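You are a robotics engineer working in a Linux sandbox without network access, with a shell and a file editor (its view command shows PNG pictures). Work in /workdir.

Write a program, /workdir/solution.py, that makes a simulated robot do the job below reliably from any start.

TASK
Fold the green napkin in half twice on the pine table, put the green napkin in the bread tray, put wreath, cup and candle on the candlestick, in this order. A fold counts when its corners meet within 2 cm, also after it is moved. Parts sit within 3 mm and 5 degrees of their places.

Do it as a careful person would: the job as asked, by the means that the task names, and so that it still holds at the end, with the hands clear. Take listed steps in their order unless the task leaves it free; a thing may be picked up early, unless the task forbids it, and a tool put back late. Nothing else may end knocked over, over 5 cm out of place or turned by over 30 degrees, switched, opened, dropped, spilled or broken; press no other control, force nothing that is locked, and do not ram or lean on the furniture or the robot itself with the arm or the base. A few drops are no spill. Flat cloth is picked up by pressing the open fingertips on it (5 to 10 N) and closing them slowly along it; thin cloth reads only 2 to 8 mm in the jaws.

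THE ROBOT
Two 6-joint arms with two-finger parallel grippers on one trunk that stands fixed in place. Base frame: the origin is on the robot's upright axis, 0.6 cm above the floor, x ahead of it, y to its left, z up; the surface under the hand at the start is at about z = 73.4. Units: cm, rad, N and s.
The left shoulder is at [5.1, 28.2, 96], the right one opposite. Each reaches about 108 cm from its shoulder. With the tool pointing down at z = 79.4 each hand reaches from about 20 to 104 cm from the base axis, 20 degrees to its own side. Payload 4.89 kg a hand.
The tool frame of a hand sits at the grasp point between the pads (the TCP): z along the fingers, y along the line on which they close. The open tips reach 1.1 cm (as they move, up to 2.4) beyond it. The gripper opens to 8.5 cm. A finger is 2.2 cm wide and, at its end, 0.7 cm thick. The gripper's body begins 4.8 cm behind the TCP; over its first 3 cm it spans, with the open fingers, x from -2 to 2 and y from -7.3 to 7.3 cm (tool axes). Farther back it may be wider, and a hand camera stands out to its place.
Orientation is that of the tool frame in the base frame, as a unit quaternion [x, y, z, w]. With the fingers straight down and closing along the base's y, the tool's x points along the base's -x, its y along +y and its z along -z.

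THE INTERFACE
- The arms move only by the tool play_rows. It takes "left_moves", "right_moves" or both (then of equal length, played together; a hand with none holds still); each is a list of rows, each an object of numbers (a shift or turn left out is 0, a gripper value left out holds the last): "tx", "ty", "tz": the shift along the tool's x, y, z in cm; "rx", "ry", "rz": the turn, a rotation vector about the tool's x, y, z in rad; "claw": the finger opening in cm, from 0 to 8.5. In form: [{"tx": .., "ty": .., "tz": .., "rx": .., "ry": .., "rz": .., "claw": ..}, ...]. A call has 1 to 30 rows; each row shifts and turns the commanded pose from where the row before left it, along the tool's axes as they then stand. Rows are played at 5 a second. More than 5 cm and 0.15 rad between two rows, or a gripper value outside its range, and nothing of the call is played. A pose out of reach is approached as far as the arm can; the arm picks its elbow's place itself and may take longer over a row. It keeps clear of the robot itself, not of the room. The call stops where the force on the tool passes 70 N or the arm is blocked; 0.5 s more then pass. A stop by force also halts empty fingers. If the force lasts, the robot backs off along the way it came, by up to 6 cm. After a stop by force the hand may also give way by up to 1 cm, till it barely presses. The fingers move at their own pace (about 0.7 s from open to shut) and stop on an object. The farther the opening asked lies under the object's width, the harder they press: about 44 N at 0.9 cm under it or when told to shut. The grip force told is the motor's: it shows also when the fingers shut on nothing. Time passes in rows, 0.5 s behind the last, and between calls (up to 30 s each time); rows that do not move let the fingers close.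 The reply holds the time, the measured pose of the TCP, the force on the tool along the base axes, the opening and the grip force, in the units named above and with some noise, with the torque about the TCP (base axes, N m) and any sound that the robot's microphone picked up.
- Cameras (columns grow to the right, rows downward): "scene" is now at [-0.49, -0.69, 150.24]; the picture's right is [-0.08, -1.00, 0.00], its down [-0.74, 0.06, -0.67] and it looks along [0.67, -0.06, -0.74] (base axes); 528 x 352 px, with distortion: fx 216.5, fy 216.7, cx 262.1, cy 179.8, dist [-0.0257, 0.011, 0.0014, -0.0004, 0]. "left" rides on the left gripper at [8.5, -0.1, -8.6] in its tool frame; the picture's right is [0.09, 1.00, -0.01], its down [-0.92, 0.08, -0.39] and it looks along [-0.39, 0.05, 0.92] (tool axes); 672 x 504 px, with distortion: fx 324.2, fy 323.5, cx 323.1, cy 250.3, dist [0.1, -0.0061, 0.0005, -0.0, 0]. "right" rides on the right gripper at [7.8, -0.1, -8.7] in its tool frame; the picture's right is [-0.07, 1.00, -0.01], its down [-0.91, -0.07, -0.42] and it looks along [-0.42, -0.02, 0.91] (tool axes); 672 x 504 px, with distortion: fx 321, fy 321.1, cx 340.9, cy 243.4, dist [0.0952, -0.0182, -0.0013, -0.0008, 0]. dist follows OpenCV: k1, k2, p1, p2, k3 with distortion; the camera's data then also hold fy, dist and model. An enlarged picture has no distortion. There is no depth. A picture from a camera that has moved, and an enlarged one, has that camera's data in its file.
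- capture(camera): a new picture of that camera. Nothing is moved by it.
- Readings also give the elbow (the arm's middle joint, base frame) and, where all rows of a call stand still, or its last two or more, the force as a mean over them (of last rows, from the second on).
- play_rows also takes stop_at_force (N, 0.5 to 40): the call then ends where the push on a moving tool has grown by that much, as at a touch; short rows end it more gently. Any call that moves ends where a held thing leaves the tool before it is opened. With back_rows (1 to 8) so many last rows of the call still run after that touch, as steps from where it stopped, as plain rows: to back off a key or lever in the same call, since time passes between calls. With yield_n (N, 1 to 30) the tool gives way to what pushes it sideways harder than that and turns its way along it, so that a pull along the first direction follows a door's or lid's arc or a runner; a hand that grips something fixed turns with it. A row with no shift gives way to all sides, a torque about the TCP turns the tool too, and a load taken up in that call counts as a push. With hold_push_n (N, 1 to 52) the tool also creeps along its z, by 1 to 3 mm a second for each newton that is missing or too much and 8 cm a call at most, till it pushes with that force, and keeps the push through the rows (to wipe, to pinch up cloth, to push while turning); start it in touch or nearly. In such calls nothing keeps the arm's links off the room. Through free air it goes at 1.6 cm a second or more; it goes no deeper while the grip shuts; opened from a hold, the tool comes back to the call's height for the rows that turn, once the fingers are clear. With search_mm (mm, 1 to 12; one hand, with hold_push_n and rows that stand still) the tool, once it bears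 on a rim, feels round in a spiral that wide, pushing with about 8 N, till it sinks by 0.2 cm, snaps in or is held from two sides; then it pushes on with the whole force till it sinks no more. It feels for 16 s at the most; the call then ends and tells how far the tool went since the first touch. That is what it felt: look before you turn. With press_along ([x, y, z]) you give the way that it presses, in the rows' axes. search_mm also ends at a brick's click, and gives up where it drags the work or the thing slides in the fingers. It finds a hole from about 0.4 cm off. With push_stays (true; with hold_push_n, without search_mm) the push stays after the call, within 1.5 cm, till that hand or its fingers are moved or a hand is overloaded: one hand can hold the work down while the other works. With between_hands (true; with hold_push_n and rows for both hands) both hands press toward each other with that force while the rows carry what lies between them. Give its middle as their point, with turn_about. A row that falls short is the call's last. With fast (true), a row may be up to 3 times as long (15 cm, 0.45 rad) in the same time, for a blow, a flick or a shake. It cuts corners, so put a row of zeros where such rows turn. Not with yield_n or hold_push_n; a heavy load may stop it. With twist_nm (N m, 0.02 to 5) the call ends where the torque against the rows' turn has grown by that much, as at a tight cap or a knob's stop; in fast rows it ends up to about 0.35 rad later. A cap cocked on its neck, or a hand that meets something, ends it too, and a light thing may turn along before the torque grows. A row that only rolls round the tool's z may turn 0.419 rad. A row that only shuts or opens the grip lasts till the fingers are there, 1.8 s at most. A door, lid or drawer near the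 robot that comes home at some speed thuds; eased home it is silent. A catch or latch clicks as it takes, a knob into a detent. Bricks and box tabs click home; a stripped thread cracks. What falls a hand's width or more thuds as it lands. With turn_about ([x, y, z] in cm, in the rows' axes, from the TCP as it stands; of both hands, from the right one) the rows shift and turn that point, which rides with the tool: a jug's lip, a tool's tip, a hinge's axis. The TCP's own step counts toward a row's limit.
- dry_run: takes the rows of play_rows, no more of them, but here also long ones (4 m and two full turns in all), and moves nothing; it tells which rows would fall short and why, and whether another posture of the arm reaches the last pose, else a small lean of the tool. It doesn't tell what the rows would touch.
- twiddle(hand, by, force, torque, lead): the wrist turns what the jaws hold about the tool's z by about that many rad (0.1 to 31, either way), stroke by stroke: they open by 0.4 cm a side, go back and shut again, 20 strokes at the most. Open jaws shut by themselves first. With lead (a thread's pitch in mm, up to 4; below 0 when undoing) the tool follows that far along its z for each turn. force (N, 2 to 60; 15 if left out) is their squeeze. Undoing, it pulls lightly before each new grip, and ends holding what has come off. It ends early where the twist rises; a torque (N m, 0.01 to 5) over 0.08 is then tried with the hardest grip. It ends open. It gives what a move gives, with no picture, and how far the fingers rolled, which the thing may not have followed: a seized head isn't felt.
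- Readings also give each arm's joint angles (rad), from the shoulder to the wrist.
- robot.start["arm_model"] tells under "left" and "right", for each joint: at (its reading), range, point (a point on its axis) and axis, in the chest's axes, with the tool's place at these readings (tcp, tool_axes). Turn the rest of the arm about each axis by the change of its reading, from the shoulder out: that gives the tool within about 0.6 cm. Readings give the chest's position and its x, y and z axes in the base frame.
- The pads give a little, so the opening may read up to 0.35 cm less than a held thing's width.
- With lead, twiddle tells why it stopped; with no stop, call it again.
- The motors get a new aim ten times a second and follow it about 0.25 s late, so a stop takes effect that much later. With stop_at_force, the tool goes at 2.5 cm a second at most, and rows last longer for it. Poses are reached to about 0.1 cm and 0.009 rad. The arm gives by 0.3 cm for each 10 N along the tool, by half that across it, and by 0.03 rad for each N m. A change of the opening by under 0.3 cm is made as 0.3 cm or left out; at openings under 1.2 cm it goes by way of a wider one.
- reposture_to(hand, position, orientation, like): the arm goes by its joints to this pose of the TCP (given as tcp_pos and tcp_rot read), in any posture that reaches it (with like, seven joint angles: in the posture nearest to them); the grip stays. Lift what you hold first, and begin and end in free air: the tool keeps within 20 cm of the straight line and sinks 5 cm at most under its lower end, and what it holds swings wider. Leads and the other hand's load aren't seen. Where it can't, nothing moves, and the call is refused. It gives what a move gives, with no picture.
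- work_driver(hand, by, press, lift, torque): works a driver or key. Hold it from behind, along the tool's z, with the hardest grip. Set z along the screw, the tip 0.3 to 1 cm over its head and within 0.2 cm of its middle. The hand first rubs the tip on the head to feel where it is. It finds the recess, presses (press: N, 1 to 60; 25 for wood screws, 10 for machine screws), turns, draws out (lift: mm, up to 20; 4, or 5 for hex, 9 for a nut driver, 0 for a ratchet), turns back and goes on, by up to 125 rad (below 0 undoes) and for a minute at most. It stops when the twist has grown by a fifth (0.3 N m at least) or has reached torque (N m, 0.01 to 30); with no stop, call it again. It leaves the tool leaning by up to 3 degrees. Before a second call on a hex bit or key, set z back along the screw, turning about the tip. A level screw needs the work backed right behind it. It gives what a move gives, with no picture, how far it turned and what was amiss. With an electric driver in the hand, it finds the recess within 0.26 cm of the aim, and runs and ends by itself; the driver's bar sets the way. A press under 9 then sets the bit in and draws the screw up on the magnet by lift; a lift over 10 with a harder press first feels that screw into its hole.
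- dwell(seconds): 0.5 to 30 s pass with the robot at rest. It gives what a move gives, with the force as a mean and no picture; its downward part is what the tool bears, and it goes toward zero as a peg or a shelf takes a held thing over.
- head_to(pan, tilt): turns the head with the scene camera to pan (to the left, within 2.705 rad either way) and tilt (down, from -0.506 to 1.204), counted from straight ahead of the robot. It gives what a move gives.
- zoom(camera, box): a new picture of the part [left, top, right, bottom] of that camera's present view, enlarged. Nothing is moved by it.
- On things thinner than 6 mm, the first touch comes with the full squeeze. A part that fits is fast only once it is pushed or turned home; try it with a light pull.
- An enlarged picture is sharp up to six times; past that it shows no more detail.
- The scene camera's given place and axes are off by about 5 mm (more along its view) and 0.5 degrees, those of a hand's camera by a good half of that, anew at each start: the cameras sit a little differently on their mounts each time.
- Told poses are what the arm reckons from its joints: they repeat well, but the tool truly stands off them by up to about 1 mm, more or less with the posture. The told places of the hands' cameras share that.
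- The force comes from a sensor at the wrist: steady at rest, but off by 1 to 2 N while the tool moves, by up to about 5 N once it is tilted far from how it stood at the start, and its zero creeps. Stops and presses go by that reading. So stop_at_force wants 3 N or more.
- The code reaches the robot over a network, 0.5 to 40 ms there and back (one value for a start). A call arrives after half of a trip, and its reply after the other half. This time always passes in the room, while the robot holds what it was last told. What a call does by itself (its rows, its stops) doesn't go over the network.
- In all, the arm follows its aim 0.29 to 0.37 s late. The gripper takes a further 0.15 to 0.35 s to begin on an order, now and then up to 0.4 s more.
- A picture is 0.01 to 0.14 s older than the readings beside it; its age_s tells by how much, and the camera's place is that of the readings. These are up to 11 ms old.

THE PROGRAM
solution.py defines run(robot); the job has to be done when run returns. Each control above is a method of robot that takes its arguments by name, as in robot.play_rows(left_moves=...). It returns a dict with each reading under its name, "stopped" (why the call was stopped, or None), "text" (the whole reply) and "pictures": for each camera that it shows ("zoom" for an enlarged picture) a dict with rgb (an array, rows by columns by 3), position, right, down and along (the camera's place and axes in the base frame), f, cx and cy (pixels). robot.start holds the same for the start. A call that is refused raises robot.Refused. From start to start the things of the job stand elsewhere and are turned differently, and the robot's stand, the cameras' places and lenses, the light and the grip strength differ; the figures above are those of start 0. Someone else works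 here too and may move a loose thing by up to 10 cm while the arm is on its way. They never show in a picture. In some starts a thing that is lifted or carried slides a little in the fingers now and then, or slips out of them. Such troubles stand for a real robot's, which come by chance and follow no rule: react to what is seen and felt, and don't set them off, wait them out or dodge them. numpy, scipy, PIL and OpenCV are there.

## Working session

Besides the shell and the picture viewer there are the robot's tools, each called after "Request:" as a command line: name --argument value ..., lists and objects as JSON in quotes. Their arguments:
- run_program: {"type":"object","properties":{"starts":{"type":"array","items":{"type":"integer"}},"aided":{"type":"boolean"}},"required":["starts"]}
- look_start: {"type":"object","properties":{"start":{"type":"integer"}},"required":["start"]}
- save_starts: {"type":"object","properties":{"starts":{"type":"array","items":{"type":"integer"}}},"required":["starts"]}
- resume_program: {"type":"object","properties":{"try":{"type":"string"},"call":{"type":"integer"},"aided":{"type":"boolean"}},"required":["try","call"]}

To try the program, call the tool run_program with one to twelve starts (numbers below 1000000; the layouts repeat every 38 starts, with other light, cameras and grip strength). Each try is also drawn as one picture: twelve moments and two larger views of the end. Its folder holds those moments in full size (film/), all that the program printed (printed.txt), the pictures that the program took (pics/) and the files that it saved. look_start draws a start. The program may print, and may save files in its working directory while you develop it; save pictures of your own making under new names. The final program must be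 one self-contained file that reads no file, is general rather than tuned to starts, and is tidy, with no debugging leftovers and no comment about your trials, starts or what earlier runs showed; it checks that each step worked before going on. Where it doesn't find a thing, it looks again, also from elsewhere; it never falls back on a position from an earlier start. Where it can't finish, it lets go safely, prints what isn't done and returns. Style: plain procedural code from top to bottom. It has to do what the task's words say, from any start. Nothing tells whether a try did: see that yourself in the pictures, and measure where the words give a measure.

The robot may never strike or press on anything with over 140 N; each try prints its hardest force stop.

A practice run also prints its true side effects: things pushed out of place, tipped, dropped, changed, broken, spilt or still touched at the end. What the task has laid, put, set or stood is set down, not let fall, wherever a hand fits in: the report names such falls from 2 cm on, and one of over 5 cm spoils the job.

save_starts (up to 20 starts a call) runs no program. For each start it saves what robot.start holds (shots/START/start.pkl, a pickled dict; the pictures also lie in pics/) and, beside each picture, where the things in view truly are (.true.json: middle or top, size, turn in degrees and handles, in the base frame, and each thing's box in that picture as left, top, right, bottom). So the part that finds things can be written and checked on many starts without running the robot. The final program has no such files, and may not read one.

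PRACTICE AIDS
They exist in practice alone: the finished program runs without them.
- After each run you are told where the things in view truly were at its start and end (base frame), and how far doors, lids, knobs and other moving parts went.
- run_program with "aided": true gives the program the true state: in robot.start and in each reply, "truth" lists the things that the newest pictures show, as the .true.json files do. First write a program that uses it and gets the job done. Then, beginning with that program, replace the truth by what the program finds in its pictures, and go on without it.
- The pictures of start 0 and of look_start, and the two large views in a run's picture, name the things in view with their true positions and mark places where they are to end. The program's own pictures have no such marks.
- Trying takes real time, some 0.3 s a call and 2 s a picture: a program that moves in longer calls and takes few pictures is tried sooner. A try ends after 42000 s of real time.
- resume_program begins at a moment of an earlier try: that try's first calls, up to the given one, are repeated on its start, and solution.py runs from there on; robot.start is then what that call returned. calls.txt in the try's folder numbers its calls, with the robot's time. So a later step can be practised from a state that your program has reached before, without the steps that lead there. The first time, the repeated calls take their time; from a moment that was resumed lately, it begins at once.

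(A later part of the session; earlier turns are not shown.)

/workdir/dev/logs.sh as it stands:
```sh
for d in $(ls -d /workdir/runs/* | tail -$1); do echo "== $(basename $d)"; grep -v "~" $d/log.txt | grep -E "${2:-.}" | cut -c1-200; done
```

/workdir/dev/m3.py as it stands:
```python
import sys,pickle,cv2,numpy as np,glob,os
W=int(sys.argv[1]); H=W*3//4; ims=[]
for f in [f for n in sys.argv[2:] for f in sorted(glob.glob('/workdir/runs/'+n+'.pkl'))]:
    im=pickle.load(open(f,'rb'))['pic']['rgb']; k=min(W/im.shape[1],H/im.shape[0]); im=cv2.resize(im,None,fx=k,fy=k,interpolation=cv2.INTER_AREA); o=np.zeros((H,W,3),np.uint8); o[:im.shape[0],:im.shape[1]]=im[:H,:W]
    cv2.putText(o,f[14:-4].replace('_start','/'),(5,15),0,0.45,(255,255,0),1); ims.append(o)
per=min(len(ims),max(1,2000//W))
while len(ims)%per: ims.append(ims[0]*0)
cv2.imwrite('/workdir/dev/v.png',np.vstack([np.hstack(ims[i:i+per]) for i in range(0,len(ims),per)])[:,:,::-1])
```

```bash
cd /workdir/dev; sh logs.sh 6
```

```text
== 026_start13
calib 784 0.03
  plan -0.02 -12.9 [0.0, 1.5] [0.0, 1.5] 0.87
t 45.1 at edge -1.8,20.9 -1.9,-19.1 38.1,-19.3 38.1,20.8 top 0.0 1
  grip left 18.84 1.97 0.0 -0.5
  grip right -17.15 2.02 0.0 -0.4
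t 57.2 closed -1.0,20.2 -0.9,-18.2 38.3,-19.2 38.2,20.9 top 2.1 0.16 0.16
t 60.1 lifted -0.7,20.2 -0.5,-18.2 29.4,-19.3 29.3,20.7 top 17.9 [[29.4, -19.3], [29.2, 20.8]] [26, 51, 69, 56]
t 68.0 laid 31.0,20.5 30.9,-18.5 32.6,-19.2 32.5,20.8 top 2.7 [[27.2, 18.9], [27.3, -17.4]]
t 76.7 FOLD 32.3,20.3,0.1 32.0,-18.5,0.1 32.6,-19.2,0.0 32.5,20.8,0.0 | pairs 0.5 1.0 max 40.04 top 0.6 [40.14, 19.9, 39.94, 19.92]
  plan 1.57 -4.67 [-4.5, 2.83] [0.0, 3.0] 12.01
  plan 0.02 0.05 [0.0, 0.0] [0.0, 0.0] 0.0
t 97.8 at edge -1.6,14.0 37.2,13.4 37.8,14.1 -2.0,14.3 top 0.7 2
  grip left 11.74 2.13 -0.15 -0.6
  grip right -1.46 2.24 -0.15 -0.2
t 111.8 closed -0.9,13.7 36.8,12.9 37.6,13.6 -1.0,13.7 top 2.6 0.16 0.16
t 114.7 lifted -0.6,13.8 28.0,13.3 28.8,14.0 -0.7,13.8 top 18.1 [[28.8, -6.0], [28.7, 14.0]] [24, 63, 78, 78]
t 122.4 laid 30.6,13.6 31.0,13.4 31.6,14.0 30.8,13.6 top 3.4 [[26.5, 11.5], [26.4, -1.7]]
t 130.7 FOLD 31.9,13.6,0.1 31.0,13.4,0.1 31.6,14.0,0.0 32.0,13.6,0.2 | pairs 0.1 0.9 max 1.05 top 2.4 [20.17, 19.51, 20.01, 19.45]
  t 130.7 tray seen off [0.11, -0.23] [28.25, 29.25]
  plan 2.34 -12.24 [0.0, 0.0] [0.0, 0.0] 0.04
t 151.0 at edge -2.8,4.0 -1.9,3.5 -2.9,3.5 -2.9,4.0 top 2.4 1
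t 160.6 closed -1.9,3.9 -1.3,3.6 -1.6,3.5 -2.0,3.8 top 3.9 0.2
  t 170.0 tray seen off [0.11, -0.23] True [28.25, 29.25]
t 178.1 laid 20.6,-28.2 20.8,-28.7 20.5,-28.6 20.5,-28.3 top 4.8
t 184.1 FOLD 19.4,-27.0,2.3 20.0,-27.5,2.0 19.5,-27.1,2.2 19.3,-27.0,2.4 | pairs 0.1 0.6 max 0.90 top 3.8
  t 184.1 napkin seen off [0.77, 0.84]
== 026_start19
calib 776 0.03
  plan -0.07 -6.22 [0.0, 0.0] [0.0, 0.0] 0.1
t 41.1 at edge -2.0,9.7 -1.8,-30.3 38.2,-30.0 37.9,10.0 top 0.1 1
  grip left 7.65 2.08 0.0 -0.3
  grip right -28.35 1.84 0.0 -0.5
t 52.3 closed -1.0,9.2 -0.8,-29.5 38.4,-29.8 37.7,10.2 top 2.2 0.16 0.16
t 55.1 lifted -0.6,9.1 -0.5,-29.6 29.6,-29.9 29.1,10.1 top 18.0 [[29.5, -29.9], [29.1, 10.0]] [39, 68, 64, 36]
t 62.8 laid 30.4,9.8 31.3,-29.4 32.8,-29.9 32.8,10.1 top 3.0 [[26.9, 8.2], [27.6, -28.1]]
t 70.3 FOLD 32.4,9.8,0.1 32.3,-29.1,0.1 32.8,-29.8,0.1 32.8,10.1,0.1 | pairs 0.5 0.9 max 39.90 top 0.6 [39.94, 19.84, 39.83, 19.83]
  plan 1.57 -5.04 [-3.5, 0.5] [0.0, 0.5] 5.38
t 84.5 at edge -1.9,0.4 36.9,0.1 37.6,0.7 -2.2,0.8 top 0.6 1
  grip left -1.73 2.27 -0.15 -0.3
  grip right -14.93 2.34 -0.15 -0.5
t 97.4 closed -1.1,0.2 36.6,-0.0 37.3,0.6 -1.3,0.5 top 2.8 0.2 0.2
t 100.3 lifted -0.6,0.2 27.8,0.3 28.5,0.8 -0.8,0.5 top 18.4 [[28.7, -19.1], [28.5, 0.7]] [40, 64, 77, 66]
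t 107.7 laid 29.8,0.2 31.6,0.5 32.0,1.2 29.8,0.5 top 3.7 [[26.1, -1.8], [26.2, -15.0]]
t 117.9 FOLD 31.9,0.2,0.1 31.6,0.5,0.1 32.0,1.2,0.1 31.8,0.6,0.3 | pairs 0.5 0.8 max 1.00 top 1.5 [19.91, 19.91, 20.22, 19.48]
  t 117.9 tray seen off [0.24, -0.18] [29.0, 29.0]
  plan 2.31 -11.66 [0.0, 0.0] [0.0, 0.0] 0.04
t 137.0 at edge -2.5,-8.8 -2.5,-9.2 -3.2,-9.3 -2.7,-9.2 top 1.5 1
t 146.2 closed -1.6,-8.8 -1.5,-9.1 -1.8,-9.1 -1.8,-9.2 top 3.4 0.2
  t 155.0 tray seen off [0.36, -0.18] True [28.75, 29.0]
t 163.1 laid 10.1,-41.9 10.0,-42.1 9.9,-41.9 9.7,-42.1 top 4.6
t 168.8 FOLD 9.3,-41.0,2.8 9.0,-41.2,2.8 8.8,-40.7,2.8 8.9,-41.3,2.9 | pairs 0.5 0.5 max 0.62 top 4.3
  t 168.8 napkin seen off [-0.3, 0.3]
== 026_start26
calib 745 0.02
  plan -0.02 -8.71 [0.0, 0.0] [0.0, 0.0] 0.0
  plan -0.01 -0.92 [0.0, 0.0] [0.0, 0.0] 0.0
t 46.9 at edge -2.1,27.7 -1.7,-12.3 38.2,-11.9 37.8,28.1 top 0.0 2
  grip left 25.64 2.13 0.1 -0.6
  grip right -10.26 1.8 0.0 -0.2
t 58.2 closed -1.1,27.1 -0.8,-11.6 38.4,-11.8 37.8,28.2 top 2.2 0.13 0.17
t 61.2 lifted -0.6,27.1 -0.5,-11.6 29.5,-12.0 29.1,28.0 top 18.1 [[29.4, -12.0], [29.0, 27.9]] [27, 37, 71, 68]
t 68.7 laid 31.1,27.6 30.7,-11.6 33.0,-11.9 32.2,28.1 top 2.7 [[26.8, 26.0], [27.5, -10.2]]
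t 77.2 FOLD 32.0,27.4,0.9 32.1,-11.6,0.2 33.0,-11.9,0.0 32.2,28.0,0.0 | pairs 1.2 0.9 max 39.94 top 0.9 [39.93, 19.87, 39.83, 19.84]
  plan 1.55 -4.91 [-1.5, 1.5] [0.0, 1.5] 3.09
  t 90.6 ENDED out of reach ['right hand out of reach, approached as far as the arm can: row 22 (row 22: joint 3 at its end (1 is at the shoulder); short by 0.5 cm and 0.035 rad)'] ['<module>', 'run',
  t 91.6 ENDED out of reach ['right hand out of reach, approached as far as the arm can: row 2 (row 2: joint 3 at its end (1 is at the shoulder); short by 2.4 cm and 0.0 rad)'] ['fold_twice', 'slide_t
  t 93.8 ENDED out of reach ['right hand out of reach, approached as far as the arm can: row 2 (row 2: joint 3 at its end (1 is at the shoulder); short by 4.0 cm and 0.0 rad)'] ['fold_twice', 'slide_t
  t 94.7 ENDED out of reach ['right hand out of reach, approached as far as the arm can: row 1 (row 1: joint 3 at its end (1 is at the shoulder); short by 2.0 cm and 0.017 rad)'] ['run', 'fold_twice',
  t 95.7 ENDED out of reach ['right hand out of reach, approached as far as the arm can: row 2 (row 2: joint 3 at its end (1 is at the shoulder); short by 0.6 cm and 0.017 rad)'] ['run', 'fold_twice',
  plan 0.42 -1.52 [0.0, 0.0] [0.0, 0.0] 0.12
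  t 98.9 ENDED out of reach ['right hand out of reach, approached as far as the arm can: row 2 (row 2: joint 3 at its end (1 is at the shoulder); short by 0.2 cm and 0.017 rad)'] ['<module>', 'run', '
  t 99.9 ENDED out of reach ['right hand out of reach, approached as far as the arm can: row 2 (row 2: joint 3 at its end (1 is at the shoulder); short by 2.4 cm and 0.0 rad)'] ['fold_twice', 'slide_t
  t 101.1 ENDED out of reach ['right hand out of reach, approached as far as the arm can: row 2 (row 2: joint 3 at its end (1 is at the shoulder); short by 4.0 cm and 0.0 rad)'] ['fold_twice', 'slide_
  t 101.9 ENDED out of reach ['right hand out of reach, approached as far as the arm can: row 1 (row 1: joint 3 at its end (1 is at the shoulder); short by 2.9 cm and 0.017 rad)'] ['run', 'fold_twice'
  t 102.9 ENDED out of reach ['right hand out of reach, approached as far as the arm can: row 2 (row 2: joint 3 at its end (1 is at the shoulder); short by 0.5 cm and 0.017 rad)'] ['run', 'fold_twice'
  plan 0.39 -1.38 [0.0, 0.0] [0.0, 0.0] 0.15
  t 106.3 ENDED out of reach ['right hand out of reach, approached as far as the arm can: row 2 (row 2: joint 3 at its end (1 is at the shoulder); short by 0.3 cm and 0.017 rad)'] ['<module>', 'run', 
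  t 107.4 ENDED out of reach ['right hand out of reach, approached as far as the arm can: row 2 (row 2: joint 3 at its end (1 is at the shoulder); short by 2.4 cm and 0.0 rad)'] ['fold_twice', 'slide_
  t 108.6 ENDED out of reach ['right hand out of reach, approached as far as the arm can: row 2 (row 2: joint 3 at its end (1 is at the shoulder); short by 4.0 cm and 0.0 rad)'] ['fold_twice', 'slide_
  t 109.4 ENDED out of reach ['right hand out of reach, approached as far as the arm can: row 1 (row 1: joint 3 at its end (1 is at the shoulder); short by 2.9 cm and 0.0 rad)'] ['run', 'fold_twice', 
  t 110.4 ENDED out of reach ['right hand out of reach, approached as far as the arm can: row 2 (row 2: joint 3 at its end (1 is at the shoulder); short by 0.5 cm and 0.017 rad)'] ['run', 'fold_twice'
  plan 0.37 -1.15 [0.5, 0.0] [0.0, 0.0] 0.25
  t 113.6 ENDED out of reach ['right hand out of reach, approached as far as the arm can: row 2 (row 2: joint 3 at its end (1 is at the shoulder); short by 0.6 cm and 0.035 rad)'] ['<module>', 'run', 
  t 114.6 ENDED out of reach ['right hand out of reach, approached as far as the arm can: row 2 (row 2: joint 3 at its end (1 is at the shoulder); short by 2.4 cm and 0.0 rad)'] ['fold_twice', 'slide_
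  t 115.7 ENDED out of reach ['right hand out of reach, approached as far as the arm can: row 2 (row 2: joint 3 at its end (1 is at the shoulder); short by 3.9 cm and 0.0 rad)'] ['fold_twice', 'slide_
  t 116.7 ENDED out of reach ['right hand out of reach, approached as far as the arm can: row 1 (row 1: joint 3 at its end (1 is at the shoulder); short by 2.8 cm and 0.0 rad)'] ['run', 'fold_twice', 
  t 117.7 ENDED out of reach ['right hand out of reach, approached as far as the arm can: row 2 (row 2: joint 3 at its end (1 is at the shoulder); short by 0.3 cm and 0.0 rad)'] ['run', 'fold_twice', 
  plan 0.36 -1.16 [0.5, 0.0] [0.0, 0.0] 0.25
  t 120.7 ENDED out of reach ['right hand out of reach, approached as far as the arm can: row 2 (row 2: joint 3 at its end (1 is at the shoulder); short by 0.5 cm and 0.035 rad)'] ['<module>', 'run', 
  t 121.7 ENDED out of reach ['right hand out of reach, approached as far as the arm can: row 2 (row 2: joint 3 at its end (1 is at the shoulder); short by 2.4 cm and 0.0 rad)'] ['fold_twice', 'slide_
  t 122.8 ENDED out of reach ['right hand out of reach, approached as far as the arm can: row 2 (row 2: joint 3 at its end (1 is at the shoulder); short by 3.9 cm and 0.0 rad)'] ['fold_twice', 'slide_
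  t 123.6 ENDED out of reach ['right hand out of reach, approached as far as the arm can: row 1 (row 1: joint 3 at its end (1 is at the shoulder); short by 2.8 cm and 0.017 rad)'] ['run', 'fold_twice'
  plan 0.36 -1.18 [0.5, 0.0] [0.0, 0.0] 0.25
  t 127.8 ENDED out of reach ['right hand out of reach, approached as far as the arm can: row 2 (row 2: joint 3 at its end (1 is at the shoulder); short by 0.5 cm and 0.035 rad)'] ['<module>', 'run', 
  t 128.8 ENDED out of reach ['right hand out of reach, approached as far as the arm can: row 2 (row 2: joint 3 at its end (1 is at the shoulder); short by 2.4 cm and 0.0 rad)'] ['fold_twice', 'slide_
Traceback (most recent call last):
  File "solution.py", line 1154, in run
    fold_twice(job); put_in_tray(job)
  File "solution.py", line 726, in fold_twice
    slide_to_edge(job, near_hem, 2, {"left": (7, 3, 0), "right": (33, 3, 2.07)})
  File "solution.py", line 639, in slide_to_edge
    raise RuntimeError("the napkin could not be brought to the table's edge")
RuntimeError: the napkin could not be brought to the table's edge
== 026_start30
calib 831 0.03
  plan -0.0 -3.48 [0.0, -0.83] [0.0, -1.5] 1.11
  plan -0.01 -0.39 [0.0, 0.0] [0.0, 0.0] 0.55
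t 46.9 at edge -2.1,23.1 -1.8,-16.9 38.2,-16.6 37.9,23.4 top 0.1 2
  grip left 21.15 2.13 0.4 -0.7
  grip right -14.9 1.95 0.0 -0.7
t 58.6 closed -1.1,22.6 -1.0,-16.0 38.2,-16.6 37.9,23.4 top 2.2 0.16 0.16
t 61.5 lifted -0.7,22.7 -0.6,-15.9 29.5,-16.7 29.1,23.4 top 17.9 [[29.4, -16.7], [29.2, 23.3]] [5, 57, 69, 36]
t 69.4 laid 31.3,23.0 31.6,-16.0 32.5,-16.7 32.7,23.3 top 2.7 [[27.0, 21.4], [27.4, -14.9]]
t 76.8 FOLD 32.4,23.0,0.1 32.3,-16.2,0.3 32.5,-16.7,0.0 32.7,23.3,0.0 | pairs 0.4 0.6 max 40.00 top 0.8 [40.09, 20.02, 40.01, 19.9]
  plan 1.57 -4.76 [4.5, 1.83] [0.0, 1.0] 4.04
t 91.0 at edge -1.6,14.4 37.6,13.8 37.4,13.4 -1.5,14.8 top 0.7 1
  grip left 12.23 2.0 0.05 -0.7
  grip right -0.97 2.29 -0.15 -0.7
t 103.9 closed -0.6,14.3 37.6,12.0 37.4,11.8 -0.6,14.7 top 2.8 0.16 0.16
t 106.8 lifted -0.4,14.2 28.8,12.6 28.7,12.5 -0.4,14.6 top 18.4 [[28.8, -7.1], [29.3, 12.4]] [37, 59, 99, 89]
t 114.3 laid 30.9,11.8 31.7,12.8 31.5,12.6 30.8,12.2 top 3.7 [[27.1, 10.0], [26.5, -3.1]]
t 121.9 FOLD 31.8,11.8,0.3 31.7,12.8,0.1 31.5,12.6,0.0 31.6,12.2,0.6 | pairs 0.5 0.3 max 1.04 top 2.2 [19.76, 20.42, 19.83, 19.71]
  t 121.9 tray seen off [0.14, -0.25] [31.3, 30.78]
  plan 2.32 -12.13 [0.0, 0.0] [0.0, 0.0] 0.04
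t 141.3 at edge -2.5,3.2 -3.1,2.4 -2.8,2.3 -2.6,2.7 top 2.3 1
t 150.6 closed -1.5,3.2 -1.9,2.5 -1.6,2.3 -1.8,2.7 top 3.5 0.2
  t 159.7 tray seen off [0.31, -0.33] True [30.75, 31.25]
t 167.6 laid 19.5,-28.2 18.8,-28.4 18.8,-28.6 18.9,-28.3 top 4.5
t 173.2 FOLD 18.4,-27.1,2.7 17.5,-27.3,2.9 17.7,-27.4,2.4 17.7,-27.5,2.9 | pairs 0.9 0.5 max 0.97 top 3.8
  t 173.2 napkin seen off [0.56, 0.76]
== 026_start31
calib 700 0.02
  plan -0.01 -9.11 [0.0, 1.5] [0.0, 1.5] 2.02
  plan 0.02 -0.39 [0.0, 0.33] [0.0, 0.5] 0.3
t 45.7 at edge -1.9,12.0 -2.0,-27.9 37.8,-28.1 37.9,12.0 top 0.2 2
  grip left 10.03 2.11 0.0 -0.7
  grip right -25.92 2.19 0.4 -0.7
t 57.7 closed -1.0,11.7 -1.6,-27.3 37.1,-28.3 37.4,11.7 top 2.8 0.16 0.16
t 60.6 lifted -0.6,11.4 -0.8,-27.2 28.5,-28.3 29.0,11.7 top 18.5 [[28.5, -28.3], [28.9, 11.7]] [41, 38, 72, 48]
t 68.2 laid 31.0,11.5 30.9,-27.6 32.3,-28.3 33.1,11.7 top 3.2 [[26.7, 9.9], [26.2, -26.4]]
t 76.6 FOLD 31.9,11.4,0.4 32.0,-27.7,0.2 32.2,-28.3,0.1 33.1,11.6,0.1 | pairs 1.3 0.7 max 39.90 top 1.4 [40.06, 19.97, 39.99, 19.82]
  plan 1.59 -4.88 [1.5, 3.0] [0.0, 1.0] 3.81
t 92.0 at edge -1.7,2.0 37.4,2.4 38.0,2.6 -1.9,3.2 top 1.2 1
  grip left 0.8 1.94 -0.15 -0.7
  grip right -12.4 2.14 -0.15 -0.7
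t 104.9 closed -0.7,2.4 37.2,1.8 37.8,2.0 -0.7,2.8 top 2.6 0.16 0.16
t 107.8 lifted -0.4,2.3 28.6,2.0 29.2,2.3 -0.4,2.7 top 18.2 [[28.9, -17.6], [29.0, 2.2]] [26, 72, 91, 73]
t 115.3 laid 30.7,1.2 31.9,2.1 32.3,2.5 30.7,1.6 top 3.2 [[27.0, -0.3], [26.7, -13.4]]
  t 117.9 ENDED out of reach ['left hand out of reach, approached as far as the arm can: row 9 (row 9: joint 3 at its end (1 is at the shoulder); short by 0.7 cm and 0.0 rad)'] ['<module>', 'run', 'fo
t 123.3 FOLD 31.6,1.2,0.2 31.9,2.2,0.2 32.3,2.5,0.1 31.6,1.6,0.4 | pairs 0.4 0.5 max 1.39 top 1.7 [20.16, 19.97, 19.95, 19.54]
  t 123.3 tray seen off [0.15, -0.21] [30.31, 29.35]
  plan 2.33 -12.0 [0.0, 0.0] [0.0, 0.0] 0.04
t 142.9 at edge -2.0,-7.6 -2.9,-7.9 -3.2,-7.8 -2.4,-7.8 top 2.0 1
t 152.6 closed -1.4,-7.5 -1.8,-7.8 -2.0,-7.8 -1.6,-7.9 top 3.7 0.19
  t 161.3 tray seen off [0.2, -0.35] True [30.32, 29.66]
t 169.2 laid 12.6,-38.2 12.1,-38.1 12.0,-38.0 12.1,-38.4 top 5.0
t 176.0 FOLD 11.4,-37.3,2.2 10.8,-36.8,2.2 10.7,-36.3,2.1 11.1,-37.4,2.2 | pairs 0.3 0.5 max 1.22 top 4.7
  t 176.0 napkin seen off [0.01, -0.2]
== 026_start4
calib 795 0.03
  plan 0.07 -8.57 [-0.33, 1.5] [0.0, 1.0] 4.52
t 40.5 at edge -1.7,18.2 -1.7,-21.7 38.2,-21.6 38.2,18.3 top 0.1 1
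  grip left 16.31 1.76 0.0 -0.7
  grip right -19.63 1.7 0.0 -0.7
t 51.4 closed -0.9,17.7 -0.8,-21.2 38.4,-21.6 38.2,18.4 top 1.9 0.15 0.15
t 54.2 lifted -0.5,17.6 -0.5,-21.1 29.6,-21.7 29.4,18.4 top 17.7 [[29.6, -21.6], [29.4, 18.4]] [39, 61, 72, 56]
t 61.8 laid 31.7,18.0 31.9,-21.1 33.0,-21.6 32.7,18.3 top 2.4 [[27.6, 16.5], [27.8, -19.7]]
t 70.7 FOLD 32.4,18.0,0.3 32.4,-21.2,0.1 33.0,-21.6,0.0 32.6,18.4,0.0 | pairs 0.5 0.7 max 39.95 top 0.8 [40.07, 19.91, 39.92, 19.92]
  plan 1.56 -5.07 [-2.0, 1.83] [0.0, 0.5] 12.2
t 85.4 at edge -1.7,8.8 37.4,8.2 37.8,8.8 -2.1,9.1 top 0.6 1
  grip left 6.67 2.15 -0.15 -0.7
  grip right -6.53 2.24 -0.15 -0.7
t 97.8 closed -0.7,8.7 37.8,8.6 38.2,9.3 -0.8,8.8 top 1.9 0.15 0.15
t 101.5 lifted -0.3,8.7 28.5,8.8 28.8,9.5 -0.4,8.8 top 17.5 [[29.3, -10.4], [28.8, 9.5]] [18, 72, 96, 80]
t 108.9 laid 30.4,9.0 31.4,8.8 31.7,9.5 30.7,9.0 top 2.4 [[26.6, 7.0], [26.8, -6.2]]
t 117.2 FOLD 30.8,9.2,0.1 31.4,8.8,0.1 31.7,9.5,0.0 31.2,9.2,0.2 | pairs 0.4 0.8 max 0.95 top 1.5 [20.17, 19.99, 19.91, 19.79]
  t 117.2 tray seen off [0.24, -0.01] [29.37, 29.43]
  plan 2.34 -11.01 [0.0, 0.0] [0.0, 0.0] 0.04
t 136.3 at edge -2.3,-1.2 -2.4,-0.5 -3.1,-0.7 -2.6,-1.0 top 1.6 1
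t 145.7 closed -1.6,-1.1 -1.6,-0.4 -1.9,-0.5 -1.8,-1.1 top 3.4 0.2
  t 154.5 tray seen off [0.27, 0.02] True [29.39, 29.45]
t 162.2 laid 16.0,-33.2 16.4,-32.6 16.2,-32.5 15.9,-33.1 top 4.5
t 167.8 FOLD 15.1,-32.5,3.0 15.4,-31.7,3.0 15.1,-31.4,3.2 15.1,-32.1,3.3 | pairs 0.5 0.5 max 1.12 top 4.2
  t 167.8 napkin seen off [0.0, 0.1]
```

```bash
cd /workdir/dev && ls ../runs/026_start4/ | tr '\n' ' '; ls ../runs/026_start4/film
```

```text
001_survey_scene.pkl 002_survey_left.pkl 003_survey_right.pkl 004_survey_left.pkl 005_survey_right.pkl 006_survey_left.pkl 007_survey_right.pkl 008_survey_left.pkl 009_survey_right.pkl 010_survey_left.pkl 011_survey_right.pkl 012_survey_scene.pkl 013_survey_scene.pkl 014_survey_left.pkl 015_fold_twice_scene.pkl 016_fold_twice_scene.pkl 017_track_outline_scene.pkl 018_track_outline_left.pkl 019_track_outline_right.pkl 020_track_outline_scene.pkl 021_track_outline_left.pkl 022_track_outline_right.pkl 023_track_outline_scene.pkl 024_track_outline_left.pkl 025_track_outline_right.pkl 026_track_outline_scene.pkl 027_track_outline_left.pkl 028_track_outline_right.pkl 029_fold_left.pkl 030_fold_right.pkl 031_track_outline_scene.pkl 032_track_outline_left.pkl 033_track_outline_right.pkl 034_fold_twice_scene.pkl 035_fold_twice_scene.pkl 036_track_outline_scene.pkl 037_track_outline_left.pkl 038_track_outline_right.pkl 039_track_outline_scene.pkl 040_track_outline_left.pkl 041_track_outline_right.pkl 042_track_outline_scene.pkl 043_track_outline_left.pkl 044_track_outline_right.pkl 045_track_outline_scene.pkl 046_track_outline_left.pkl 047_track_outline_right.pkl 048_fold_left.pkl 049_fold_right.pkl 050_track_outline_scene.pkl 051_track_outline_left.pkl 052_track_outline_right.pkl 053_put_in_tray_scene.pkl 054_put_in_tray_scene.pkl 055_put_in_tray_scene.pkl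 056_track_outline_scene.pkl 057_track_outline_left.pkl 058_track_outline_right.pkl 059_track_outline_scene.pkl 060_track_outline_left.pkl 061_track_outline_right.pkl 062_track_outline_scene.pkl 063_track_outline_left.pkl 064_track_outline_right.pkl 065_put_in_tray_scene.pkl 066_put_in_tray_scene.pkl 067_put_in_tray_scene.pkl calls.txt film film.png log.txt pics printed.txt solution.py 00_0s.png
01_22s.png
02_31s.png
03_46s.png
04_62s.png
05_71s.png
06_91s.png
07_117s.png
08_118s.png
09_136s.png
10_162s.png
11_168s.png
```

View /workdir/runs/026_start4/film.png

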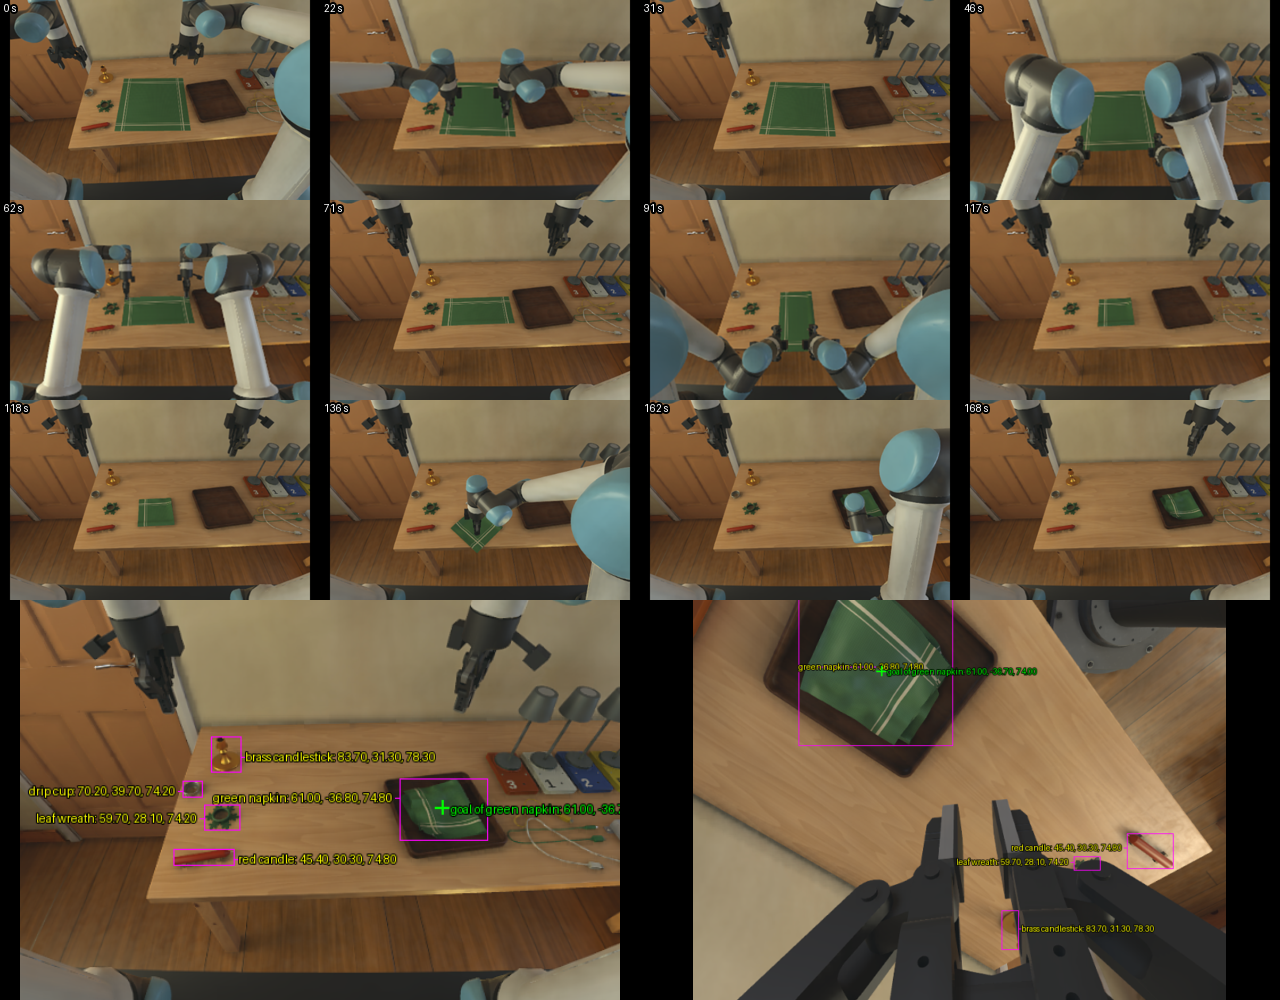

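```bash
cd /workdir/dev && python3 m3.py 490 '026_start4/029*' '026_start4/030*' '026_start4/048*' '026_start4/049*' '026_start4/050*' '026_start4/065*' '026_start4/066*' '026_start4/067*' '026_start19/*_fold_[lr]*'
```

```text
(no output)
```

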